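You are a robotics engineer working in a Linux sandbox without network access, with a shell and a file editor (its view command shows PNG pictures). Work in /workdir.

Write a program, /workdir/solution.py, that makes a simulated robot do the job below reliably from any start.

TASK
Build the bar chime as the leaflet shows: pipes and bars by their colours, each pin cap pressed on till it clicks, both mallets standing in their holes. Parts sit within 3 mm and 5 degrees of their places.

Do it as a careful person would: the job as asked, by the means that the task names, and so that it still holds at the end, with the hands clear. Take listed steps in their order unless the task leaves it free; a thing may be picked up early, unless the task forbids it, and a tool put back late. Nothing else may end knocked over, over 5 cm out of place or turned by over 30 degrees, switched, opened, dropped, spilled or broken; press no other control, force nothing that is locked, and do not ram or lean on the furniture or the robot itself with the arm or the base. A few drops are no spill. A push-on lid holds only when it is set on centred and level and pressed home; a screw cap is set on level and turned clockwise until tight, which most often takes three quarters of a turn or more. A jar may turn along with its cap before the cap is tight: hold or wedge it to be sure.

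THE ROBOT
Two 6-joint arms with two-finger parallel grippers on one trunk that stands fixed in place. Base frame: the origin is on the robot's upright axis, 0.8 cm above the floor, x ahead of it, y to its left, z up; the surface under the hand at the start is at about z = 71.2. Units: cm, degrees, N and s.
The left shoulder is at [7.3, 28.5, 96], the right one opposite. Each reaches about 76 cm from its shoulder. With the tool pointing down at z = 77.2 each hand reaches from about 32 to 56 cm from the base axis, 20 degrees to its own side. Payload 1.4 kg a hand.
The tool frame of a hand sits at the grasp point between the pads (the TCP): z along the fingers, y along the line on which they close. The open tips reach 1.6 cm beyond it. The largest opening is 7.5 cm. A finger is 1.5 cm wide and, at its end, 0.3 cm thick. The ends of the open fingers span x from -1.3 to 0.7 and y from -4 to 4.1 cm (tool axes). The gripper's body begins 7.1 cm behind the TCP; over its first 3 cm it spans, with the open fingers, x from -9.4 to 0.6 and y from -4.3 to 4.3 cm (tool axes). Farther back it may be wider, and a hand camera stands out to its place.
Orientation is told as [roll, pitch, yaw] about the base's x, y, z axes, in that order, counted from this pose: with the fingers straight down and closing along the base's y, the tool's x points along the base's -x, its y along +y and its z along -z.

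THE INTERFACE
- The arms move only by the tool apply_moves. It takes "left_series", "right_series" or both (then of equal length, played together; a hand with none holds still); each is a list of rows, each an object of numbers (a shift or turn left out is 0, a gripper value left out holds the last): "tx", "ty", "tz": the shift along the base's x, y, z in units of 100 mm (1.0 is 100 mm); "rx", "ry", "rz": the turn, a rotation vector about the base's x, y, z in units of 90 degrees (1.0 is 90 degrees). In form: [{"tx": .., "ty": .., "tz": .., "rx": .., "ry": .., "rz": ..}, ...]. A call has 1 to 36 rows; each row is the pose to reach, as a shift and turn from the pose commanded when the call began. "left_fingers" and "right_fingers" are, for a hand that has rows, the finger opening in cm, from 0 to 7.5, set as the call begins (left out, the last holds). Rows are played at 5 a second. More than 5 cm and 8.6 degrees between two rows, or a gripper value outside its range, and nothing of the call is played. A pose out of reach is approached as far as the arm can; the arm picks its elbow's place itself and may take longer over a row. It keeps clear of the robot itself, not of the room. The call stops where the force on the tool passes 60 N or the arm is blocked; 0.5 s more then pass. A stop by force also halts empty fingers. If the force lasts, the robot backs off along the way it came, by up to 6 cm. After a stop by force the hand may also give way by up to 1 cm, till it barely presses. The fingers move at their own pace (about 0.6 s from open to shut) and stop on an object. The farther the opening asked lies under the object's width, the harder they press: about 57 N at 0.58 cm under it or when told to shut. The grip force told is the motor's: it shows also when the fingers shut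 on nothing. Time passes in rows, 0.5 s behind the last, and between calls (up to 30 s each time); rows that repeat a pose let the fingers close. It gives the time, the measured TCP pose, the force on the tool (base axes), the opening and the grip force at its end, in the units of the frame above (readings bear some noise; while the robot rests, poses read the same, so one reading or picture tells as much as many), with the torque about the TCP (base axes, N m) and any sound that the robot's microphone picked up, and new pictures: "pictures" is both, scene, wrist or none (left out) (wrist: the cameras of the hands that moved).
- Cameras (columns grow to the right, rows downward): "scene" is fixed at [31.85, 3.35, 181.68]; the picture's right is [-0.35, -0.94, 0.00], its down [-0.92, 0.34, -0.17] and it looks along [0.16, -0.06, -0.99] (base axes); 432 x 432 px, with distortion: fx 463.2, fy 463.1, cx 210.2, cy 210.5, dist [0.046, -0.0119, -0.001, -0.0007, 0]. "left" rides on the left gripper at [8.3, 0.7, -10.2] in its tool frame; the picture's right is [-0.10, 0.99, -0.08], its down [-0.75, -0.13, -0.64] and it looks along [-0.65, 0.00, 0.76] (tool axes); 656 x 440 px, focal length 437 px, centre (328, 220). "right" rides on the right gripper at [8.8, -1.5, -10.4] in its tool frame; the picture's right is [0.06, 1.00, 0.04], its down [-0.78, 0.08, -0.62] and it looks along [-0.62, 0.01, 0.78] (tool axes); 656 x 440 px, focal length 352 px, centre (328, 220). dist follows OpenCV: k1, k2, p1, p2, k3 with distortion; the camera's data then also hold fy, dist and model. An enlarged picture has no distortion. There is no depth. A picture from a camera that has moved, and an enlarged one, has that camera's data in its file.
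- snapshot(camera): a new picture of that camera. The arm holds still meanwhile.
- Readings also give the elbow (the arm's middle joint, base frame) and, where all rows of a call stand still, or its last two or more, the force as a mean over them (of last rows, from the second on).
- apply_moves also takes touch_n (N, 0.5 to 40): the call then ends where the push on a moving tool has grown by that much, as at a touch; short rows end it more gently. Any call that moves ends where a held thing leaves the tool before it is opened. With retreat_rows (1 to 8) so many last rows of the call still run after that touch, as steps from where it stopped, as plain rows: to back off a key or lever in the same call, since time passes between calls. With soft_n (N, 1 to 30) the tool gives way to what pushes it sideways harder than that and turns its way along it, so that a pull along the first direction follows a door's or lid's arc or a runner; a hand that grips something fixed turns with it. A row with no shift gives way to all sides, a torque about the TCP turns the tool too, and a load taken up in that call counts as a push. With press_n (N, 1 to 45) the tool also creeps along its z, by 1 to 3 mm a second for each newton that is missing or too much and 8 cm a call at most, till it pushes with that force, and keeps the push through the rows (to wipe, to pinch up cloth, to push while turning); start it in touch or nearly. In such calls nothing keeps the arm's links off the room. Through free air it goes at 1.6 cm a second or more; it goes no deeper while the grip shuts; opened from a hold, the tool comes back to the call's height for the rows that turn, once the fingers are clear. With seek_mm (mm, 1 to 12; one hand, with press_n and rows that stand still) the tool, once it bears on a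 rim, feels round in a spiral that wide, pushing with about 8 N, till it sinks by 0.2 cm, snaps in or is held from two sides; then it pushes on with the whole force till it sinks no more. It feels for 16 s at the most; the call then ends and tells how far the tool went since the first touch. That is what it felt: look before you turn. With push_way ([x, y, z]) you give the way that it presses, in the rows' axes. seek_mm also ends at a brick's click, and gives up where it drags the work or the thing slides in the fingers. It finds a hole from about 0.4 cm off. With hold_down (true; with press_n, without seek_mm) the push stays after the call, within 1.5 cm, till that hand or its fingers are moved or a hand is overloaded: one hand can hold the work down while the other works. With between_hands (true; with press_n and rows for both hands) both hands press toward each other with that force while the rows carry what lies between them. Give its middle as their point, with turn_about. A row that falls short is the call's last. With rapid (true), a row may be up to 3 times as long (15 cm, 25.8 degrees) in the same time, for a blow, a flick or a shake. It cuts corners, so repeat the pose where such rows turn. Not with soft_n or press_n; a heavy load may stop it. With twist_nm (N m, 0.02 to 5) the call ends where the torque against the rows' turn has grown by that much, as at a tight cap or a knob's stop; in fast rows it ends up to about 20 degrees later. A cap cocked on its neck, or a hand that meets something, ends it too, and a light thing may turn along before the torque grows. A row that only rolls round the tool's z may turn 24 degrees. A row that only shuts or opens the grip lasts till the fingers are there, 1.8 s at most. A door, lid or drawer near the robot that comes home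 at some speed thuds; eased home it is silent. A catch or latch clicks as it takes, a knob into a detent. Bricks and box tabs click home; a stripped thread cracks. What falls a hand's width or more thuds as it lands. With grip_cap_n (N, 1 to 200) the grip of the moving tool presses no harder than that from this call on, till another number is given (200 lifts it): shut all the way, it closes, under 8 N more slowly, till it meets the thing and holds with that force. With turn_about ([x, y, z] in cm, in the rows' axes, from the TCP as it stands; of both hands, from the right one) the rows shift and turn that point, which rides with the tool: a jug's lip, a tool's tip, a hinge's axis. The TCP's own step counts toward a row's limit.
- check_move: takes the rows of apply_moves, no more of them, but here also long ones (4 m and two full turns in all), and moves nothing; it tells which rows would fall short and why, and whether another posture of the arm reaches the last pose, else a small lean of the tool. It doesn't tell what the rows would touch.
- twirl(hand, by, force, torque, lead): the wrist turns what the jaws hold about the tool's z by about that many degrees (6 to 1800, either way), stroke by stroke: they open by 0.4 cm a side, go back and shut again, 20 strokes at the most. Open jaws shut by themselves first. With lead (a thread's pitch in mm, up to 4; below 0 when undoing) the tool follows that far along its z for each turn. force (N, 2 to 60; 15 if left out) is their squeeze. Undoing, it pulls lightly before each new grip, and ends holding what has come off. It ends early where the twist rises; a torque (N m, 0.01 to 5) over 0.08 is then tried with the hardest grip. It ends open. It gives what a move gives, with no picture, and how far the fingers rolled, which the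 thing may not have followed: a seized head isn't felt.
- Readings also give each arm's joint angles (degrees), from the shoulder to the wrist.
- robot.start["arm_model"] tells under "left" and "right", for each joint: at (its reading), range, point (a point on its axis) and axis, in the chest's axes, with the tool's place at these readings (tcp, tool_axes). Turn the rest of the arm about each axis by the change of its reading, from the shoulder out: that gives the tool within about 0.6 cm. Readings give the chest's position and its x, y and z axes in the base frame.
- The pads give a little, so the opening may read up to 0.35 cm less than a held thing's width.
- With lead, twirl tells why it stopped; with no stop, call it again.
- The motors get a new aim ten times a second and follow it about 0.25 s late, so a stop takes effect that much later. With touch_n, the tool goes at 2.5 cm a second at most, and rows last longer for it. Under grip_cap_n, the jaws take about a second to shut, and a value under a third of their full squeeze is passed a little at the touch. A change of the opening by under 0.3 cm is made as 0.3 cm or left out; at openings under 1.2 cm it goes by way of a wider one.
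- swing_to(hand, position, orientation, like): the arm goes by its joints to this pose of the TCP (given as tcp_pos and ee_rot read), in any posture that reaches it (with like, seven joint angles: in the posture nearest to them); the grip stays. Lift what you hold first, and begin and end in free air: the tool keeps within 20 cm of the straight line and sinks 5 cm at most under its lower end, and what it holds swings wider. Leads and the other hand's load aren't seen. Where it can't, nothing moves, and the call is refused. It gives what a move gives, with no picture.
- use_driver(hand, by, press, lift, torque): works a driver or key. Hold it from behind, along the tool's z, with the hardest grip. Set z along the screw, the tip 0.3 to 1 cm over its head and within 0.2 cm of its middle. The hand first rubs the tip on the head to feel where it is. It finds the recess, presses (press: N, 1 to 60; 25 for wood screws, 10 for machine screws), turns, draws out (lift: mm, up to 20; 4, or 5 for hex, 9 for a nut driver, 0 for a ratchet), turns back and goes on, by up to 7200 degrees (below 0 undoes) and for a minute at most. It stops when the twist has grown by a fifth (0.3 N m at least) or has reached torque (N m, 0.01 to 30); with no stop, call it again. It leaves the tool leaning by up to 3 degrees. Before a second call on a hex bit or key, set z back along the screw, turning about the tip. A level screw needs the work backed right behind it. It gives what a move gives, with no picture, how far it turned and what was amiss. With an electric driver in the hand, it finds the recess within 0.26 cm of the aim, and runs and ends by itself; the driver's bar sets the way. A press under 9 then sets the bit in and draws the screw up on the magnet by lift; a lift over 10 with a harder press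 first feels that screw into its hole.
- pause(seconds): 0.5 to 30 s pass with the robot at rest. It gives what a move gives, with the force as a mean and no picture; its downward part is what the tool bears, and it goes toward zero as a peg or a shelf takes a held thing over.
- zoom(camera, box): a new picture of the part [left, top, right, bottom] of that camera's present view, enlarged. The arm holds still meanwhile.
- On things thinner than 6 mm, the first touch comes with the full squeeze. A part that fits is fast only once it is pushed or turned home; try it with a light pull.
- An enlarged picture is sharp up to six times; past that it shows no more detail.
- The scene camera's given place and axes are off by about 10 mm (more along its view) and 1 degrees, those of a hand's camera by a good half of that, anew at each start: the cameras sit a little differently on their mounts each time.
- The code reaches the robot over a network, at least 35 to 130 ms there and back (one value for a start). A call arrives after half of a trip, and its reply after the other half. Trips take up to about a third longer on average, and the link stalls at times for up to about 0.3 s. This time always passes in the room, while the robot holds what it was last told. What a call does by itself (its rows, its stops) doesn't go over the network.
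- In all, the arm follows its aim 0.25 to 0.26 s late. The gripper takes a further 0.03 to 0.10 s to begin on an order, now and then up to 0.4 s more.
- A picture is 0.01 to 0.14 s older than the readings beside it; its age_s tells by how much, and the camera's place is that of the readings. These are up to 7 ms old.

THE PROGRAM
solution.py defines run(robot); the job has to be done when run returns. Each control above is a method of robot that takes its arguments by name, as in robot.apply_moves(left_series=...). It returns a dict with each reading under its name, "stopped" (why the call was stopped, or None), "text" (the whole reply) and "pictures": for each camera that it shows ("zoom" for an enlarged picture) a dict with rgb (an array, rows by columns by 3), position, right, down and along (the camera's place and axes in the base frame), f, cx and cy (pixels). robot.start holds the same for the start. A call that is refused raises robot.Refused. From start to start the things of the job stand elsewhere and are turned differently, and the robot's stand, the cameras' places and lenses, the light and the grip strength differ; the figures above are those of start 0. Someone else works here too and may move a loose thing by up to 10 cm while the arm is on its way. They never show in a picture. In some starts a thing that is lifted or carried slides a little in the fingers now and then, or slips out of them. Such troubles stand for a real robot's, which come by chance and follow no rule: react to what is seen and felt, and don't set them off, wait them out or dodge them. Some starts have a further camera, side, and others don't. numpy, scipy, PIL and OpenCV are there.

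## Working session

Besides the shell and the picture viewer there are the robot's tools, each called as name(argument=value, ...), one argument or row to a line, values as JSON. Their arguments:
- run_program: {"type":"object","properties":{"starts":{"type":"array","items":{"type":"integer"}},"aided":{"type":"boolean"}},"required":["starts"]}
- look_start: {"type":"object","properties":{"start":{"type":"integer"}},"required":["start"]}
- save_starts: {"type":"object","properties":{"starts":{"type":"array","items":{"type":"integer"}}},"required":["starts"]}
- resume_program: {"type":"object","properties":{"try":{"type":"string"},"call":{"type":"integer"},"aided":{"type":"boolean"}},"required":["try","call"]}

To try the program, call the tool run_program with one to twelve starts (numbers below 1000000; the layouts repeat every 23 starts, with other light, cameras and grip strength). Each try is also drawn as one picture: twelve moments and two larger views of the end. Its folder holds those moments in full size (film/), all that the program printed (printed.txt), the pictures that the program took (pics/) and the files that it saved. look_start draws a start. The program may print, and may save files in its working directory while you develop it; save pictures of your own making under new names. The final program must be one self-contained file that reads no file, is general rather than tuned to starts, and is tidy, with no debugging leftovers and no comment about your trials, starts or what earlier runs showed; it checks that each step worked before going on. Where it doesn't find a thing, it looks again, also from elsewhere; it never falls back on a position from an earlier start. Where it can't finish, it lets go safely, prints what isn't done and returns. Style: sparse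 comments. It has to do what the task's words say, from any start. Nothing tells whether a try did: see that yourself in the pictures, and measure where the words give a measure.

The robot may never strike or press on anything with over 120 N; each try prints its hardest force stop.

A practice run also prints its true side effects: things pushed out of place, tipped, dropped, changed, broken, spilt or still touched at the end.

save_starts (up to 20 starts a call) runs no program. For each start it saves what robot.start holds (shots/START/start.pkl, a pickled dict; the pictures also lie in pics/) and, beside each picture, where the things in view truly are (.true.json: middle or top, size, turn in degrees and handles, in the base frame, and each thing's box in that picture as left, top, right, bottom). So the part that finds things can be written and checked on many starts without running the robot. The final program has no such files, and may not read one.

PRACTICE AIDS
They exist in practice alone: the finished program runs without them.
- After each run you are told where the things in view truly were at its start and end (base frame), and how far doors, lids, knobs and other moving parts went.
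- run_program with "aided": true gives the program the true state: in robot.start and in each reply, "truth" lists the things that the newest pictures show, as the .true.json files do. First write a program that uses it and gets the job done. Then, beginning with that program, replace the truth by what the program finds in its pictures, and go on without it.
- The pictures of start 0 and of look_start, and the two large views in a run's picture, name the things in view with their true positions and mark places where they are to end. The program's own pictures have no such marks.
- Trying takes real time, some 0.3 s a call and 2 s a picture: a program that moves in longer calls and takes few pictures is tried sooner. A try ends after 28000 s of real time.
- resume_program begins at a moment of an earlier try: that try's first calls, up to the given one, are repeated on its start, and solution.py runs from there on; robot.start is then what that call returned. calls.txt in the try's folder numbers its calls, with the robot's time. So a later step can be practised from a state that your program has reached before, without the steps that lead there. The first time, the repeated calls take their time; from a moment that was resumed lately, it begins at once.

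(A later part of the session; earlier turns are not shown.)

```bash
cd /workdir && cat src/2_kit.py src/4_bench.py
```

```text
# ---------------------------------------------------------------- the kit (cm, at scale 1)

COLOURS = ("red", "orange", "yellow", "green", "blue", "purple")
PAINT = ((200, 49, 42), (235, 112, 45), (230, 200, 55), (60, 150, 70), (55, 80, 180), (122, 60, 180))
VIVID = (0.45, 0.55, 0.45, 0.3, 0.22, 0.2)
WOOD, BROWN, STEEL, FELT = (225, 180, 135), (165, 85, 65), (150, 150, 155), (105, 130, 110)
WHITE, SHADE, BLACK = (235, 230, 230), (45, 40, 35), (30, 30, 30)

FRAME_SIZE = (12.96, 29.32, 7.79)
WALL, PITCH, PAD_TOP, NEAR_PIN, FAR_PIN = 2.283, 4.1, 1.476, 1.83, 1.24
PIN_X = (5.259, 4.968, 4.680, 4.316, 4.054, 3.736)
MALLET_HOLE, CAP_GAP = (4.935, 13.535), 0.15
MAT, RAIL, STAND = 1.33, 0.89, 2.87
STANDS = ((-0.96, -23.84), (-0.96, -32.41))
PIPE_HEIGHTS = (7.33, 6.47, 5.71, 4.76, 4.18, 3.43)
BAR_LENGTHS = (19.03, 18.01, 16.95, 15.61, 14.67, 13.52)
ROUGH_DECK_Z = 80.6
CELL = 0.125


def frame_solids(s):
    """The frame about the middle of its deck: x towards the mallet holes, y towards red."""
    width, length, height = np.array(FRAME_SIZE) * s
    solids = [Box(0, 0, width, length - 2 * WALL * s, -0.74 * s, 0, WOOD)]
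    for side in (1, -1):
        solids.append(Box(0, side * (length - WALL * s) / 2, width, WALL * s, -height, 0, BROWN))
        solids.append(Round(MALLET_HOLE[0] * s, side * MALLET_HOLE[1] * s, 0.435 * s, -0.01, 0.005, SHADE))
    for i, paint in enumerate(PAINT):
        y, top = (2.5 - i) * PITCH * s, PAD_TOP * s
        solids.append(Round(0, y, 1.2 * s, -0.01, 0.005, SHADE))
        for x, pin in ((-PIN_X[i] * s, NEAR_PIN * s), (PIN_X[i] * s, FAR_PIN * s)):
            solids += [Box(x, y, 1.1 * s, 2.44 * s, 0, 1.319 * s, BROWN),
                       Box(x, y, 1.1 * s, 2.44 * s, 1.319 * s, top, paint),
                       Round(x, y, 0.227 * s, top, top + pin - 0.12 * s, STEEL)]
    return solids


def board_solids(s):
    """The mat that holds the frame, with its cleats, rails and stands, in the frame's axes."""
    z = -FRAME_SIZE[2] * s
    strips = [(x, 28.44, 0.9, 20.96, RAIL) for x in (-8.57, -18.11)]
    for side in (1, -1):
        strips += [(-16.68, side * 4.77, 9.08, 0.9, RAIL), (side * 7.01, 0, 0.89, 23.43, 0.71),
                   (0, side * 15.23, 8.98, 0.89, 0.71)]
    return ([Box(-7.81 * s, 0, 30.87 * s, 81.99 * s, z - MAT * s, z, FELT)]
            + [Box(x * s, y * s, a * s, b * s, z, z + h * s, WOOD) for x, y, a, b, h in strips]
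            + [Round(x * s, y * s, 1.29 * s, z, z + STAND * s, WOOD) for x, y in STANDS])


def room_solids(s):
    """The table, and the space kept free for the leaflet and the side walls, in the frame's axes."""
    z = -(FRAME_SIZE[2] + MAT) * s
    return ([Box(0, 0, 200, 300, z - 20, z, BACKDROP, False), Box(35, 0, 30, 70, z, z + 45, WHITE, False)]
            + [Box(0, y, 300, 40, z, z + 100, BACKDROP, False) for y in (-81, 81)])


def find_frame(view):
    """The frame's rough pose: a drawing of it from above is matched against the flattened picture."""
    cell = 0.3
    xs, ys = np.meshgrid(np.arange(-24, 25) * cell, np.arange(-51, 52) * cell, indexing="ij")
    above = View(dict(rgb=np.zeros((1, 1, 3)), position=(0, 0, 500), right=(1, 0, 0), down=(0, -1, 0),
                      along=(0, 0, -1), f=500, cx=0, cy=0))
    drawn = [Body(frame_solids(1) + [Box(0, 0, 40, 40, -9, -8, FELT)], pose())]
    pattern = cast(above, above.project(np.c_[xs.ravel(), ys.ravel(), 0 * xs.ravel()]), drawn)[2]

    def tints(rgb):
        light = np.log(cv2.GaussianBlur(rgb.astype(np.float32), (0, 0), 0.8) + DIM)
        return light - 0.6 * light.mean(2, keepdims=True)

    pattern = tints(pattern.reshape(xs.shape + (3,)))
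    steps = np.arange(-190, 191) * cell
    grid = np.stack(np.meshgrid(steps, steps, [0], indexing="ij"), -1)[:, :, 0]
    tries = []
    for yaw in range(-180, 180, 4):
        T = pose((50, 5, ROUGH_DECK_Z), turn((0, 0, yaw)))
        score = cv2.matchTemplate(tints(view.sample(view.project(carry(T, grid)))), pattern, cv2.TM_CCOEFF_NORMED)
        i, j = np.unravel_index(score.argmax(), score.shape)
        tries.append((score[i, j], T @ pose(grid[i + 24, j + 51])))
    return max(tries, key=lambda t: t[0])


def beads(bottom, top, radius):
    """Spheres (x, y, z, radius) along the z axis."""
    return [(0, 0, z, radius) for z in np.linspace(bottom, top, int((top - bottom) / 0.8) + 2)]


class Part(Body):
    """A loose part about the point by which it is gripped; its z is up when it sits in its place.

    width: between the fingers; length: from the origin down to its lower end; bite: how far beyond the TCP
    the origin is held; seat: its place in the frame's axes; entry: how far it sinks from the first touch to there;
    rests: the ways it can lie, each with the origin's height; spins: the turns about z that change nothing.
    """

    is_round = True
    spins = range(0, 360, 15)
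    shifts = (0,)
    tilts = (-45, -35, -25, -12, 0, 10, 18, 25, 32, 39, 45, 52, 60, 70, 90, 125, 140)
    colour = None
    drop = 0.0
    reach = 0.9

    def __init__(self, name, solids, spheres):
        super().__init__(solids)
        self.name, self.spheres, self.done = name, np.array(spheres), False
        self.foot = np.array([0, 0, -self.length])
        choices = list(itertools.product(self.tilts, self.shifts, self.bites))
        self.grips = np.array([pose((shift, 0, 0), facing(0, tilt)) @ pose((0, 0, -bite))
                               for tilt, shift, bite in choices])
        self.grip_costs = np.array([min(abs(tilt - 15) / 32, 1.8) ** 2 + abs(shift) / 6 + 8 * (bite - self.bites[0])
                                    for tilt, shift, bite in choices])

    def mouths(self):
        """Where along the frame's x the part meets its hole or pins, and how far it sinks there."""
        return [(0, self.entry)]

    def spun_like(self, T):
        """The present pose, turned about its axis to be nearest to T."""
        return min((spun(self.T, angle) for angle in self.spins), key=lambda S: np.linalg.norm(offset(S, T)[3:]))

    def variants(self):
        """The poses that look like the present one from afar."""
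        return [self.T]


def lying(lean, height, step):
    return [(turn((0, 0, yaw)) @ turn((0, lean, 0)), height) for yaw in range(0, 360, step)]


class Pipe(Part):
    bites = (0.8,)
    drop = 0.6

    def __init__(self, i, s):
        half, self.length, self.width = 0.55 * s, (PIPE_HEIGHTS[i] - 0.55) * s, 2.76 * s
        solids = [Round(0, 0, 1.14 * s, -self.length, -half, (95, 100, 95)),
                  Round(0, 0, 1.39 * s, -half, half, PAINT[i])]
        for z in (half, -self.length):
            solids += [Round(0, 0, 1.145 * s, z - 0.005, z + 0.005, WHITE),
                       Round(0, 0, s, z - 0.01, z + 0.01, (80, 80, 85))]
        super().__init__(COLOURS[i] + " pipe", solids, beads(1.1 - self.length, -0.5, 1.4 * s))
        self.colour, self.seat, self.entry = i, pose((0, (2.5 - i) * PITCH * s, half)), self.length - half
        self.rests = [(np.eye(3), self.length), (turn((180, 0, 0)), half)] + lying(90 - 14 / self.entry, 1.42 * s, 15)
        self.set_downs = self.rests[:1] + self.rests[2::4]


class Bar(Part):
    bites = (1.1, 1.35)
    reach = 2.5
    is_round = False
    spins = (0, 180)
    shifts = (0, -2, 2, -3.5, 3.5)
    tilts = (-25, -12, 0, 10, 18, 25, 32, 39)

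    def __init__(self, i, s):
        self.length, self.width, self.span = 0.38 * s, 2.465 * s, BAR_LENGTHS[i] * s
        solids = [Box(0, 0, self.span, self.width, -self.length, self.length, PAINT[i])]
        solids += [Round(x * PIN_X[i] * s, 0, 0.36 * s, self.length - 0.005, self.length + 0.005, SHADE)
                   for x in (1, -1)]
        spheres = [(x * (self.span / 2 - 0.3), y * s, 0, self.length)
                   for x in np.linspace(-1, 1, 19) for y in (-0.9, 0, 0.9)]
        super().__init__(COLOURS[i] + " bar", solids, spheres)
        self.colour, self.entry = i, NEAR_PIN * s
        self.seat = pose((0, (2.5 - i) * PITCH * s, PAD_TOP * s + self.length))
        self.rests = lying(0, self.length, 4)[:45]
        self.set_downs = self.rests[::9]
        self.pins = np.array([(-PIN_X[i], NEAR_PIN), (PIN_X[i], FAR_PIN)]) * s

    def mouths(self):
        return self.pins

    def variants(self):
        return [raised(self.T, z) @ pose(R=turn((0, lean, 0))) for z in (-0.8, -0.4, 0, 0.3) for lean in (0, -6, 6)]


class Cap(Part):
    bites = (1.15, 1.4)
    pushed = 0

    def __init__(self, s):
        self.length, self.width = 0.9 * s, 1.335 * s
        solids = [Round(0, 0, 0.668 * s, -self.length, 0.21 * s, WHITE),
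                  Round(0, 0, 0.668 * s, 0.21 * s, 0.435 * s, WHITE, 0.482 * s),
                  Round(0, 0, 0.33 * s, -self.length - 0.005, -self.length + 0.005, WHITE)]
        super().__init__("pin cap", solids, [(0, 0, -0.23 * s, 0.7 * s)])
        self.seat, self.entry = None, (NEAR_PIN - 0.76 - CAP_GAP) * s
        self.rests = [(np.eye(3), self.length), (turn((180, 0, 0)), 0.435 * s)] + lying(90, 0.668 * s, 10)
        self.set_downs = self.rests[:1] + self.rests[2::6]

    def variants(self):
        x, y, z = carry(self.T, self.spheres[0, :3])
        return [pose((x, y, z - self.width / 2 + height), R) for R, height in self.rests]


class Mallet(Part):
    bites = (0.5, 0.85)
    tilts = (-25, -12, 0, 10, 20, 30, 40, 50, 60, 70, 80, 90)

    def __init__(self, s):
        self.length, self.width = 16.1 * s, 2.17 * s
        solids = [Round(0, 0, 0.37 * s, -self.length, -1.02 * s, (215, 160, 105)), Ball(0, 1.08 * s, BLACK)]
        super().__init__("mallet", solids, beads(0.4 - self.length, -1, 0.45 * s) + [(0, 0, 0, 1.08 * s)])
        self.seat, self.entry = None, STAND * s
        self.in_socket = hinged(loose((0.06, 0.06, 0.3), 3), UP * (self.length - self.entry / 2))
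        self.rests = lying(87.5, 1.08 * s, 4)
        self.set_downs = self.rests[::15]

    def leans(self, upright):
        """The ways it may lean in a socket."""
        foot = pose((0, 0, -self.length))
        return [upright @ foot @ pose(R=turn((x, y, 0))) @ inv(foot)
                for x in np.linspace(-3, 3, 5) for y in np.linspace(-3, 3, 5)]


# ---------------------------------------------------------------- what lies where

def hinged(spread, lever):
    """A pose covariance given about a pivot, moved to the point that lies at lever from it."""
    A = np.eye(6)
    A[:3, 3:] = np.radians(np.cross(np.eye(3), lever)).T
    return A @ spread @ A.T


class Bench:
    """The frame, its surroundings and the parts, as far as they have been seen."""

    def __init__(self, T, s):
        self.T, self.s = T, s
        self.frame, self.board, self.room = (Body(f(s), T) for f in (frame_solids, board_solids, room_solids))
        self.plate, self.trunk = Body(trunk_solids()[:1], pose()), Body(trunk_solids(), pose())
        self.deck_z, self.mat_z = T[2, 3], T[2, 3] - FRAME_SIZE[2] * s
        self.pipes, self.bars = [Pipe(i, s) for i in range(6)], [Bar(i, s) for i in range(6)]
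        self.caps, self.mallets = [Cap(s) for _ in range(6)], [Mallet(s) for _ in range(2)]
        self.parts = self.pipes + self.bars + self.caps + self.mallets
        cap, mallet = self.caps[0], self.mallets[0]
        self.pins = [bar.seat @ pose((bar.pins[0, 0], 0, bar.length + CAP_GAP * s + cap.length)) for bar in self.bars]
        self.holes = [pose((MALLET_HOLE[0] * s, side * MALLET_HOLE[1] * s, mallet.length - mallet.entry))
                      for side in (1, -1)]
        self.stands = [pose((x * s, y * s, mallet.length - FRAME_SIZE[2] * s)) for x, y in STANDS]
        self.misses = []
        self.unseen = [Body([Box(-14, 0, 46, 90, -9, 1, FELT, False), Box(-1, -28, 5, 15, -9, 10.5, FELT, False)], T)]

    def next_part(self):
        """The part whose turn it is by the leaflet, with its seat set; None when all are in place."""
        for part in self.pipes + self.bars:
            if not part.done:
                return part
        for kind, seats in ((self.caps, self.pins), (self.mallets, self.holes)):
            left = [part for part in kind if not part.done]
            if left:
                seat = seats[-len(left)]
                part = min((p for p in left if p.T is not None), default=left[0], key=lambda p: (
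                    self.times_missed(p, p.T), p.seat is not seat, np.hypot(*offset(p.T, self.T @ seat)[:2])))
                part.seat = seat
                return part
        return None

    def forget(self):
        """Drops what is known of the loose parts."""
        self.unseen = []
        for part in self.parts:
            if not part.done and not self.on_pin(part):
                part.T, part.seat = None, None if part.colour is None else part.seat

    def shift(self, step):
        """Follows a shift of the board with all that is fitted to it."""
        motion = nudged(self.T, step) @ inv(self.T)
        for body in [self, self.frame, self.board] + [part for part in self.parts if part.done]:
            body.T = motion @ body.T

    def seats(self, part):
        """The poses in which such a part can sit in the frame."""
        return self.T @ (self.pins if isinstance(part, Cap) else self.holes if isinstance(part, Mallet) else [part.seat])

    def at_seat(self, part, point):
        return np.linalg.norm(self.seats(part)[:, :3, 3] - point, axis=1).min() < 0.6

    def on_pin(self, part):
        """Whether the part is a cap that stands on the pin that it is meant for."""
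        known = isinstance(part, Cap) and part.T is not None and part.seat is not None
        return known and max(self.off_seat(part)[:2]) < 0.6

    def off_seat(self, part):
        """How far the part's middle is beside and above its place (cm), and how far it leans (degrees)."""
        shift = (part.T - self.T @ part.seat) @ [0, 0, (part.low[2] + part.high[2]) / 2, 1]
        return np.hypot(*shift[:2]), shift[2], np.linalg.norm(swing(part.T[:3, 2], UP))

    def area(self):
        """Points all over the part of the table where things may lie."""
        return carry(self.T, [(x, y, -8) for x in range(-34, 15, 2) for y in range(-48, 49, 2)])

    def bodies(self, but=None):
        return [self.frame, self.board, self.room, self.plate] + [
            p for p in self.parts if p.T is not None and p is not but]

    def gaps(self, centres, radii, but=None, most=2.0):
        """For sets of spheres, the least gap to each body."""
        bodies = self.bodies(but) + [self.trunk] + self.unseen
        return np.stack([body.gaps(centres, radii, most).min(-1) for body in bodies], -1)

    def lift_off(self, part):
        """The shifts by which a part leaves its place: straight up, but first out from under the robot's base plate."""
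        centres = carry(part.T, part.spheres[:, :3])
        if standing_mallet(part) or part.T[2, 3] > self.deck_z:
            return [UP * max(part.entry + 1.5, RISE)]
        if isinstance(part, Bar):
            shifts = np.outer(np.arange(0, 10, 0.5), part.T[:3, 0] * [1, 1, 0] * np.sign(part.T[0, 0]))
            beside = centres * [1, 1, 0] + self.plate.solids[0].middle + shifts[:, None]
            out = shifts[np.argmax(self.plate.gaps(beside, part.spheres[:, 3], 0.5).min(1))]
            if out.any():
                return [UP * 0.5, out + UP * 0.7, out + UP * RISE]
        return [UP * RISE]

    def off_mat(self, points):
        """How far points lie outside the mat's outline; below 0 inside."""
        mat = self.board.solids[0]
        return (np.abs(carry(inv(self.T), points) - mat.middle) - mat.half)[..., :2].max(-1)

    def resting(self, view, part, pixel, rests):
        """The poses in which a part whose origin shows at this pixel may lie."""
        fitted = [self.frame] + [bar for bar in self.bars if bar.done]
        under = view.T[2, 3] + view.rays(pixel)[2] * cast(view, pixel[None], fitted)[0][0]
        poses = [T for T in self.seats(part) if np.linalg.norm(view.on_level(pixel, T[2, 3]) - T[:3, 3]) < 0.6]
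        for R, height in rests:
            if under > self.deck_z - 0.1:
                levels = [under, self.deck_z + 2.5] if isinstance(part, Bar) else [under]
            elif self.off_mat(view.on_level(pixel, self.mat_z + height)) > 0.3:
                levels = [self.mat_z - MAT * self.s]
            else:
                levels = [self.mat_z + RAIL * self.s * isinstance(part, Bar)]
            poses += [pose(view.on_level(pixel, level + height), R) for level in levels]
        return poses

    def doubt(self, view, part):
        """How far a resting part may be from its guessed pose; only a close view tells its height and lean."""
        if np.linalg.norm(view.T[:3, 3] - part.T[:3, 3]) < 24:
            return loose(0.5, 4) if isinstance(part, (Bar, Mallet)) else loose((0.5, 0.5, 0.15), (0.5, 0.5, 10))
        if standing_mallet(part):
            return hinged(loose(0.15, 3), part.T[:3, 2] * part.length)
        return loose((0.5, 0.5, 0.02), (0.1, 0.1, 10))

    def best_fit(self, view, part, guesses, reach, hands):
        """Fits the likeliest of some guessed poses, each within reach (cm); gives how well it fits and the pose."""
        known, others, ranked, fits = part.T, self.bodies(part) + hands, [], [(0, None)]
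        for part.T in guesses:
            scale = view.scale(part.T[:3, 3])
            edges = Edges(view, part, hands, spacing=3, limit=100)
            shift, score = edges.best_shift(reach * scale, 1 + int(max(reach, 0.6) * scale / 16))
            ranked.append((score + 0.1 * abs(part.T[2, 2]), view.shifted(part.T, shift)))
        for _, part.T in sorted(ranked, key=lambda r: -r[0])[:8]:
            edge_sets, _ = refine([Unknown([part], self.doubt(view, part))],
                                  lambda: [Edges(view, part, others, spacing=3, limit=400)], (8, 5, 3, 2))
            share, count = support(edge_sets)
            if isinstance(part, Bar):  # only the ends and holes tell the bars apart
                share = (share + edge_sets[0].support(2.5, abs(edge_sets[0].tangents[:, 0]) < 0.7)) / 2
            if isinstance(part, Pipe):  # the edges of a shiny tube are faint
                share = (share + paint_match(view, part, others)) / 2
            if count > (20 if standing_mallet(part) else 60) and self.plausible(part, part.T):
                fits.append((share, part.T))
                if share > 0.95:
                    break
        part.T = known
        return max(fits, key=lambda f: f[0])

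    def fit_cap(self, view, cap, hands):
        """As best_fit, for a close view of a cap, which may be as grey as the table."""
        known, others, ranked, fits = cap.T, self.bodies(cap) + hands, [], [(0, None)]
        field = grain(view.rgb, 0.006)
        view.rgb, view.gain = cv2.GaussianBlur(view.rgb, (0, 0), 0.8), 3.0

        def merit(length):
            return length / 5 + 0.1 * (cap.T[:3, 2] @ known[:3, 2] > 0.9)

        for cap.T in cap.variants():
            shift, length = Edges(view, cap, hands, spacing=3, limit=150).best_run(field, 55)
            ranked.append((merit(length), view.shifted(cap.T, shift)))
        for _, cap.T in sorted(ranked, key=lambda r: -r[0])[:8]:
            refine([Unknown([cap], self.doubt(view, cap))], lambda: [Edges(view, cap, others, spacing=3)], (4, 3, 3, 2))
            if self.plausible(cap, cap.T):
                fits.append((merit(Edges(view, cap, hands, spacing=2).best_run(field, 0)[1]), cap.T))
        cap.T = known
        return max(fits, key=lambda f: f[0])

    def plausible(self, part, T):
        """Whether the part at T stays out of all else."""
        spheres = part.spheres[-5:] if isinstance(part, Mallet) else part.spheres
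        centres, radii = carry(T, spheres[:, :3]), spheres[:, 3]
        ignored = [self.room, self.frame] if self.at_seat(part, T[:3, 3]) else [self.room]
        return all(body.gaps(centres, radii, 0).min() > (-0.9 if body is self.board else -0.6)
                   for body in self.bodies(part) if body not in ignored)

    def hue_error(self, view, part, T, hands):
        """How far (radians) the picture's hue is from the part's paint, where that should show."""
        pixels, painted = paint_cover(view, part, T, self.bodies() + hands)
        tint = view.tint_at(pixels[painted]) if painted.any() else 0
        least = (0.4 if isinstance(part, Pipe) else 0.7) * VIVID[part.colour]
        return hue_gap(tint, PAINT[part.colour]) if abs(tint) > least else np.pi

    def search(self, view, hands):
        """Looks for the parts whose places aren't known: first upright, then in any way they can lie."""
        xs, ys = np.meshgrid(np.arange(-36, 21, CELL), np.arange(-56, 56, CELL), indexing="ij")
        pixels = view.project(carry(self.T, np.stack([xs, ys, np.full_like(xs, self.mat_z + 1 - self.deck_z)], -1)))
        flat, some = view.sample(pixels), pixels[::12, ::12].reshape(-1, 2)
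        table = some[view.inside(some) & (cast(view, some, self.bodies() + hands)[1] == id(self.room.solids[0]))]
        if len(table) > 30:
            view.tint = chroma(np.median(view.sample(table), axis=0))
        tints = (chroma(flat) - view.tint) * view.inside(pixels)

        def painted_spots(kind):
            spots = np.vstack([pixels[patches(tints, part)] for part in kind])
            again = np.triu(cdist(spots, spots) < 5, 1).any(0)
            return [spot for spot in spots[~again] if self.known_paint(view, spot, 0.4) < 0.1]

        for socket in self.stands + self.holes:
            for mallet in missing(self.mallets)[:1]:
                share, T = self.best_fit(view, mallet, mallet.leans(self.T @ socket), 0.2, hands)
                mallet.T = T if share > 0.6 and self.dark(view, T[:3, 3]) else None
        self.assign(view, self.bars, painted_spots(self.bars), hands)
        collars = [spot for spot in pixels[rings(flat, 1.25, 0.78)] if self.known_paint(view, spot, 1.35) < 0.4]
        self.assign(view, self.pipes, collars, hands, upright=True)
        self.assign(view, self.pipes, painted_spots(self.pipes), hands)
        heads = [spot for spot in pixels[rings(flat, 1.08, 0.7)] if self.dark(view, view.on_level(spot, self.mat_z))]
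        self.assign(view, self.mallets, heads, hands)
        spots = [spot for spot in pixels[rings(flat, 0.68, 0.45)] if self.may_be_cap(view, spot, hands)]
        poses = [self.resting(view, self.caps[0], spot, self.caps[0].rests[:1])[0] for spot in spots]
        for T in sorted(poses, key=lambda T: self.times_missed(self.caps[0], T)):
            for cap in missing(self.caps)[:1]:
                cap.T = T if self.plausible(cap, T) and self.times_missed(cap, T) < 2 else None

    def dark(self, view, point):
        return view.sample(view.project(point[None])).max() < 0.55 * np.median(view.rgb[::20, ::20])

    def surroundings(self, view, pixel, radius, hands):
        """The pixel and a ring round it (cm), and what the known things put there."""
        turns = np.arange(8) * np.pi / 4
        ring = np.c_[np.cos(turns), np.sin(turns)] * radius * view.scale(view.on_level(pixel, self.mat_z))
        pixels = np.vstack([pixel, pixel + ring])
        return pixels, *cast(view, pixels, self.bodies() + hands)

    def known_paint(self, view, pixel, radius):
        """The share of a ring round this pixel in which known things account for its colour."""
        pixels, _, _, drawn = self.surroundings(view, pixel, radius, [])
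        return np.mean((hue_gap(view.tint_at(pixels), drawn) < 0.55) & (abs(chroma(drawn)) > 0.45))

    def may_be_cap(self, view, pixel, hands):
        """Whether a round spot is white and stands free on a known surface."""
        pixels, depths, owners, _ = self.surroundings(view, pixel, 0.9, hands)
        grounds = [id(body.solids[0]) for body in [self.room, self.board, self.frame] + self.bars]
        stands = owners[0] in grounds or self.at_seat(self.caps[0], view.on_level(pixel, self.deck_z + self.pins[0][2, 3]))
        rgb = view.sample(pixels)
        return (stands and view.inside(pixels).all() and np.sum(abs(depths - depths[0]) > 3.5) < 3
                and abs(view.tint_at(0.6 * pixel + 0.4 * pixels)) < 0.16
                and rgb[0].mean() > (1.2 if owners[0] == grounds[1] else 0.85) * np.median(rgb[1:].mean(1)))

    def times_missed(self, part, T):
        return sum(name == part.name and np.linalg.norm(point - T[:3, 3]) < 1.2 for name, point in self.misses)

    def assign(self, view, kind, spots, hands, upright=False):
        """Gives the missing parts of one kind the poses at these pixels that fit best, all taken together."""
        parts, places, fits = missing(kind), [], {}
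        merits = np.zeros((len(parts), len(parts) * len(spots)))
        for (row, part), spot in itertools.product(enumerate(parts), spots):
            if isinstance(part, Bar) and hue_gap(view.tint_at(spot), PAINT[part.colour]) > 0.6:
                continue
            guesses = self.resting(view, part, spot, part.rests[:1 if upright else None])
            share, T = self.best_fit(view, part, guesses, part.reach, hands)
            if share < (0.45 if upright or isinstance(part, Bar) else 0.58) or self.times_missed(part, T) + upright > 1:
                continue
            error = 0 if part.colour is None else self.hue_error(view, part, T, hands)
            merit = (share - 2 * error ** 2) / (1 + self.times_missed(part, T))
            places.append(T[:2, 3])
            column = (cdist(places, places[-1:]) < 1.5).argmax()
            if error < 0.5 and merit > merits[row, column]:
                merits[row, column], fits[row, column] = merit, T
        for cell in sorted(zip(*linear_sum_assignment(merits, maximize=True)), key=lambda cell: -merits[cell]):
            if cell in fits and self.plausible(parts[cell[0]], fits[cell]):
                parts[cell[0]].T = fits[cell]


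def standing_mallet(part):
    return isinstance(part, Mallet) and part.T[2, 2] > 0.9


def missing(parts):
    return [part for part in parts if part.T is None]


def paint_cover(view, part, T, others):
    """Pixels round a part at T where no known thing has much the same paint, and which should show its own."""
    paint = PAINT[part.colour]
    solid = next(s for s in part.solids if tuple(s.colour) == paint)
    alike = [id(s) for body in others for s in body.solids if tuple(s.colour) in PAINT and hue_gap(chroma(s.colour), paint) < 0.6]
    box = view.project(carry(T, solid.corners + 0.5 * unit(solid.corners)))
    pixels = np.stack(np.meshgrid(*np.linspace(box.min(0), box.max(0), 32).T), -1).reshape(-1, 2)
    pixels = pixels[view.inside(pixels) & ~np.isin(cast(view, pixels, others)[1], alike)]
    return pixels, cast(view, pixels, [Body(part.solids, T)] + others)[1] == id(solid)


def paint_match(view, part, others):
    """The correlation between where the part's paint should show and where it does."""
    pixels, painted = paint_cover(view, part, part.T, others)
    if painted.all() or not painted.any():
        return 0.0
    amount = (chroma(view.sample(pixels)) / chroma(PAINT[part.colour])).real
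    return unit(amount - amount.mean()) @ unit(painted - painted.mean())


def patches(tints, part):
    """The cells of a flattened picture at the middles of the largest patches of the part's paint."""
    mask = (hue_gap(tints, PAINT[part.colour]) < 0.45) & (abs(tints) > VIVID[part.colour])
    _, _, stats, middles = cv2.connectedComponentsWithStats(
        cv2.morphologyEx(mask.astype(np.uint8), cv2.MORPH_CLOSE, np.ones((5, 5))))
    area, extent = stats[1:, 4] * CELL ** 2, stats[1:, 2:4].max(1) * CELL
    area = area * (area > 8 if isinstance(part, Bar) else extent < 6)
    chosen = [k for k in np.argsort(-area)[:7] if area[k] > 0.4]
    return tuple(middles[1:][chosen, ::-1].astype(int).T)


def rings(flat, radius, least):
    """The cells of a flattened picture round which the edges run in a circle, the roundest first."""
    field = grain(flat, 0.02)
    steps = np.arange(-14, 15) * CELL
    around = steps + 1j * steps[:, None]
    ring = abs(abs(around) - radius) < 0.2
    kernel = ring * np.exp(2j * np.angle(around)) / ring.sum()
    roundness = cv2.filter2D(field.real, -1, kernel.real) + cv2.filter2D(field.imag, -1, kernel.imag)
    peaks = (roundness == cv2.dilate(roundness, np.ones((13, 13)))) & (roundness > least)
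    return tuple(np.argwhere(peaks)[np.argsort(-roundness[peaks])].T)
```

```bash
cd /workdir && grep -h "RES 200 1.0" runs/031_start*/printed.txt runs/031_start*/log.txt | sort -u; cat src/5_plan.py
```

```text
RES 200 1.0 l pre [ -3 -14] move [-21  15] head [-11   3] mid 0.09
RES 200 1.0 l pre [ 0 25] move [-17   1] head [-31 -37] mid 0.24
RES 200 1.0 l pre [ 11 -13] move [0 1] head [-9 -7] mid 0.06
RES 200 1.0 l pre [ 22 -13] move [-38  -2] head [-9 -3] mid 0.06
RES 200 1.0 l pre [-17   7] move [-5 -2] head [-40  18] mid 0.23
RES 200 1.0 l pre [1 6] move [-3 -3] head [-35  38] mid 0.27
RES 200 1.0 r pre [ 4 14] move [-20  -5] head [11 51] mid 0.24
RES 200 1.0 r pre [-9  0] move [-34   0] head [-5  0] mid 0.06


# ---------------------------------------------------------------- planning

SLACK, RISE, CLEAR = 0.55, 3.2, 1.3
Move = namedtuple("Move", "arm grip pick place target")


class Planner:
    """Chooses grips, ways and viewpoints that the arms reach without touching anything."""

    def __init__(self, bench, arms):
        self.bench, self.arms, self.margin, self.failed = bench, arms, 0.0, []

    def other(self, arm):
        return self.arms[arm is self.arms[0]]

    def apart(self, arm, spheres, others):
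        """The least gap between an arm's spheres and the other arm at any of the poses others."""
        other = self.other(arm)
        centres, radii = other.spheres(np.array(others), other.width)
        few = (radii > 1) | (np.arange(len(radii)) % 6 == 0)
        mine = (spheres[1] > 1) | (np.arange(len(spheres[1])) % 6 == 0)
        own = spheres[0][..., mine, :]
        gaps = cdist(own.reshape(-1, 3), centres[:, few].reshape(-1, 3)) - np.tile(radii[few], len(others))
        return (gaps.min(1).reshape(own.shape[:-1]) - spheres[1][mine]).min(-1)

    def clearance(self, arm, T, width, most=2.0):
        spheres, other = arm.spheres(T, width), self.other(arm)
        things = self.bench.gaps(*spheres, arm.load, most + self.margin).min(-1)
        return np.minimum(things, self.apart(arm, spheres, [other.true(other.aim)]) - 2) - self.margin

    def way_out(self, arm, T, width):
        """The lowest pose straight over T that is well clear of things."""
        poses = np.array([raised(T, h) for h in np.arange(0, 14, 0.5)])
        poses = poses[:max(np.argmax(np.r_[arm.leeway(poses) < 0.5, True]), 1)]
        gaps = np.maximum(self.clearance(arm, poses, width), -0.5 - self.margin)
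        gaps = gaps[:np.argmax(np.r_[gaps < min(gaps[0], 0.3) - 0.2, True])]
        return poses[np.argmax(np.minimum(gaps, CLEAR))]

    def route(self, arm, goal, width, clear=CLEAR):
        """Rows from the arm's present aim to goal."""
        start = arm.true(arm.aim)
        ends = [self.way_out(arm, T, width) for T in (start, goal)]
        first, last = arm.inverse(np.array(ends))
        bases = arm.forward([first, last, (first + last) / 2])
        lifted = arm.inverse(np.array([raised(T, h) for T in bases for h in (0, 3, 6, 10, 15, 21)]))
        drawn_in = [(heading, *posture, *wrist) for heading, *_ in lifted[::6]
                    for posture in ((0, 90, 55), (-35, 125, 65), (-20, 80, 50)) for wrist in (first[4:], last[4:])]
        tipped = [q - (0, angle, 0, 0, 0, 0) for q in lifted[[0, 1, 6, 7, 12]] for angle in (8, 18, 32)]
        stops = arm.forward(np.vstack([lifted, drawn_in, tipped]))
        stops = stops[arm.leeway(stops) > 0.5]
        stops = np.concatenate([ends, stops[self.clearance(arm, stops, width) > clear]])
        q, places = arm.inverse(stops), stops[:, :3, 3]
        lengths = cdist(places, places) + 0.25 * cdist(q, q) + 6
        least = self.clearance(arm, stops[:2], width) - 0.15

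        @functools.cache
        def free(a, b):
            T = arm.forward(np.linspace(q[a], q[b], int(lengths[a, b] / 1.2)))
            needed = np.minimum((least + 0.1 * cdist(T[:, :3, 3], places[:2])).min(1), clear)
            return (self.clearance(arm, T, width) > needed).all()

        while True:
            before, path = dijkstra(lengths, indices=1, return_predecessors=True)[1], [0]
            if before[0] < 0 and clear == CLEAR:
                return self.route(arm, goal, width, CLEAR / 2)
            if before[0] < 0:
                raise Trouble(f"no free way for the {arm.side} arm")
            while path[-1] != 1:
                path.append(before[path[-1]])
            blocked = next((leg for leg in zip(path, path[1:]) if not free(*leg)), None)
            if blocked is None:
                break
            lengths[blocked[::-1]] = 0
        rows = arm.line(start, ends[0], 1.5) if ends[0][2, 3] > start[2, 3] else []
        for a, b in zip(path, path[1:]):
            rows += arm.sweep(stops[a], stops[b])
        return rows + (arm.line(ends[1], goal, 1.5) if ends[1][2, 3] > goal[2, 3] else [])

    def berth(self, arm, eye=None):
        """The folded pose that is farthest from the other arm, or that hides the least from a camera at eye."""
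        headings = np.arange(30, -91, -10)
        poses = arm.forward([(heading, *FOLDED) for heading in headings])
        centres, radii = arm.spheres(poses, 7.5)
        merit = np.minimum.accumulate(self.bench.room.gaps(centres, radii, 2 + self.margin).min(-1))
        if eye is not None:
            ahead = (centres - eye) @ unit(self.bench.area() - eye).T
            merit -= (np.sum((centres - eye) ** 2, -1)[..., None] - ahead ** 2 < (radii[:, None] + 2) ** 2).any(1).mean(1)
        return poses[np.argmax(merit - np.abs(headings + 30) / 1e4)]

    def viewpoints(self, arm, point, distances, elevations):
        """Free tool poses from which the hand's camera looks at point."""
        poses = []
        for distance, elevation, yaw in itertools.product(distances, elevations, range(-120, 121, 12)):
            R = facing(yaw, 63 - elevation)
            eye = point - distance * facing(yaw, 90 - elevation)[:, 2]
            poses.append(pose(eye - R @ arm.mount[:3, 3], R))
        poses = np.array(poses)
        poses = poses[arm.leeway(poses) > 5]
        room = self.bench.gaps(*arm.spheres(poses, 7.5), None, 4 + self.margin).min(-1)
        return poses[room > 3 + self.margin]

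    def lookout(self, holder, T, point):
        """A pose from which the other hand sees point from the side while the holder goes down to T."""
        arm = self.other(holder)
        poses = self.viewpoints(arm, point, (24, 30, 37, 45, 54, 64), (14, 22, 32, 45))
        if len(poses):
            poses = poses[self.apart(arm, arm.spheres(poses, 7.5), [T, raised(holder.T, 2)]) > 4.5]
        if not len(poses):
            raise Trouble("no place to look from")
        eyes = (poses @ arm.mount)[:, :3, 3]
        ring = point + [(x, y, 0.6) for x in (-0.5, 0.5) for y in (-0.5, 0.5)]
        lines = np.linspace(ring, eyes[:, None], 70, axis=2)[:, :, 3:]
        blockers = self.bench.bodies(holder.load) + [holder.hand()]
        seen = np.all([body.gaps(lines, 0.0, 1).min(-1) > 0.1 for body in blockers], axis=0).mean(1)
        sideways = np.abs(unit(eyes - point) @ T[:3, 1])
        stretch = np.linalg.norm(poses[:, :3, 3] - arm.base, axis=1)
        travel = np.linalg.norm(poses[:, :3, 3] - arm.T[:3, 3], axis=1)
        distance = np.linalg.norm(eyes - point, axis=1)
        return poses[np.argmax(3 * seen + 3 * np.minimum(sideways, 0.8) - (2 * stretch + 2 * distance + travel) / 100)]

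    def pushes(self, point):
        """Arms and tool poses with the shut fingertips on point, those that strain the joints least first."""
        found = []
        for arm, tilt in itertools.product(self.arms, (10, 17, 24, 31, 38, 45)):
            T = pose(point, facing(np.degrees(np.arctan2(*(point - arm.base)[1::-1])), tilt)) @ pose(-TIP)
            if min(arm.leeway(T), arm.leeway(raised(T, RISE))) > 2:
                found.append((np.abs(arm.pushing(T, TIP, 1) - arm.joints(T)).sum(), arm, T))
        if not found:
            raise Trouble("no hand reaches the pin cap")
        return [push[1:] for push in sorted(found, key=lambda push: push[0])]

    def stances(self, part, T, shifts=(UP * RISE,), skews=(0,)):
        """For each arm and grip: the cost of holding the part at T and the best tool pose for it.

        The hand also has to get to these shifts from there. A skew leans it sideways; the part then
        turns into the fingers as they shut.
        """
        turns = np.array(list(itertools.product(part.spins, skews)))
        tools = np.array([spun(T, spin) @ pose(R=turn((skew, 0, 0))) for spin, skew in turns])[:, None] @ part.grips
        costs, chosen, above = [], [], shifts[-1] * UP
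        passed = np.unique([0 * UP, above / 2, above, *shifts[-2:]], axis=0)
        for arm in self.arms:
            leeway = np.minimum(arm.leeway(tools), arm.leeway(pose(shifts[-1]) @ tools))
            q = arm.joints(tools)
            cost = (np.maximum(9 - leeway, 0) / 6) ** 2 + ((q[..., 4] - 90) / 70) ** 2 + (q[..., 5] / 120) ** 2
            cost += abs(turns[:, 1:]) / 3
            cost[(leeway < 1) | (tools[..., 2, 2] > 0.1)] = np.inf
            for shift in passed:
                possible = np.isfinite(cost)
                spheres = arm.spheres(pose(shift) @ tools[possible], part.width + 2 * SLACK, loaded=False)
                gaps = self.bench.gaps(*spheres, part, 1.0)
                tight = np.sum((1 - gaps) ** 2 + 25 * np.maximum(0.1 - gaps, 0), -1)
                cost[possible] += np.where(gaps.min(-1) > -0.2, (2 - shift.any()) * tight, np.inf)
            costs.append(cost.min(0))
            chosen.append(tools[cost.argmin(0), np.arange(len(part.grips))])
        return np.array(costs), np.array(chosen)

    def stopovers(self, part, rests, count):
        """Free spots on the mat, near both arms, where the part can be put down and gripped anew."""
        bench = self.bench
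        points = carry(bench.T, [(x, y, bench.mat_z - bench.deck_z)
                                 for x in np.arange(-22, 6, 1.5) for y in np.arange(-39, 40, 1.5)])
        points = points[bench.off_mat(points) < -2]
        far = cdist(points[:, :2], [arm.base[:2] for arm in self.arms]).max(1)
        spots = []
        for R, height in rests:
            centres = points[:, None] + part.spheres[:, :3] @ R.T + UP * height
            level = centres * [1, 1, 0] + UP * (bench.mat_z + 0.5)
            things = [b for b in bench.bodies(part) if b not in (bench.board, bench.room)]
            things.append(Body(bench.board.solids[1:], bench.T))
            room = np.min([b.gaps(level, part.spheres[:, 3], 4.0).min(-1) for b in things], axis=0)
            merit = np.where((room > 1) & (bench.off_mat(centres).max(-1) < 3), room - far / 4, -np.inf)
            for _ in range(count):
                best = merit.argmax()
                if np.isfinite(merit[best]):
                    spots.append(pose(points[best] + UP * height, R))
                    merit[np.linalg.norm(points - points[best], axis=1) < 5] = -np.inf
        return spots

    def way_down(self, arm):
        """A move that puts what the arm holds down on the mat."""
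        part, side = arm.load, self.arms.index(arm)
        grip = np.abs(part.grips - inv(arm.hold)).sum((1, 2)).argmin()
        for rests in (part.set_downs[:1], part.set_downs[1:]):
            tables = [(*self.stances(part, T), T) for T in self.stopovers(part, rests, 5)]
            for costs, tools, T in sorted(tables, key=lambda table: table[0][side, grip]):
                if np.isfinite(costs[side, grip]):
                    return Move(arm, part.grips[grip], None, tools[side, grip], T)
        raise Trouble(f"no room to put the {part.name} down")

    def next_move(self, part):
        """The first move of the cheapest way to the part's seat, by stopovers if need be."""
        seat = raised(self.bench.T @ part.seat, part.drop)
        places = [part.T, seat]
        tables = [self.stances(part, part.T, self.bench.lift_off(part), (0, -7, 7, -14, 14)),
                  self.stances(part, seat, [UP * (part.entry - part.drop + 2.6)])]
        grip_costs = np.tile(part.grip_costs + 1.5, (2, 1))
        for k, move in enumerate(self.failed):
            grip_costs[self.arms.index(move.arm)] += 4 * k * np.maximum(part.grips[:, :3, 2] @ move.grip[:3, 2], 0) ** 30
        for rests, count, enough in (([], 0, 7), (part.set_downs[:1], 5, 16), (part.set_downs[1:], 2, 30),
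                                     (part.set_downs, 12, 0)):
            spots = self.stopovers(part, rests, count)
            places += spots
            tables += [self.stances(part, T) for T in spots]
            costs = np.array([cost for cost, _ in tables])
            legs = costs[:, None] + costs[None] + grip_costs
            total, before = dijkstra(legs.min((2, 3)), indices=1, return_predecessors=True)
            if total[0] < enough:
                break
        if not np.isfinite(total[0]):
            self.bench.misses.append((part.name, part.T[:3, 3]))
            raise Trouble(f"no grip reaches the {part.name}")
        then = before[0]
        side, grip = np.unravel_index(legs[0, then].argmin(), costs.shape[1:])
        return Move(self.arms[side], part.grips[grip], tables[0][1][side, grip], tables[then][1][side, grip],
                    None if then == 1 else places[then])
```

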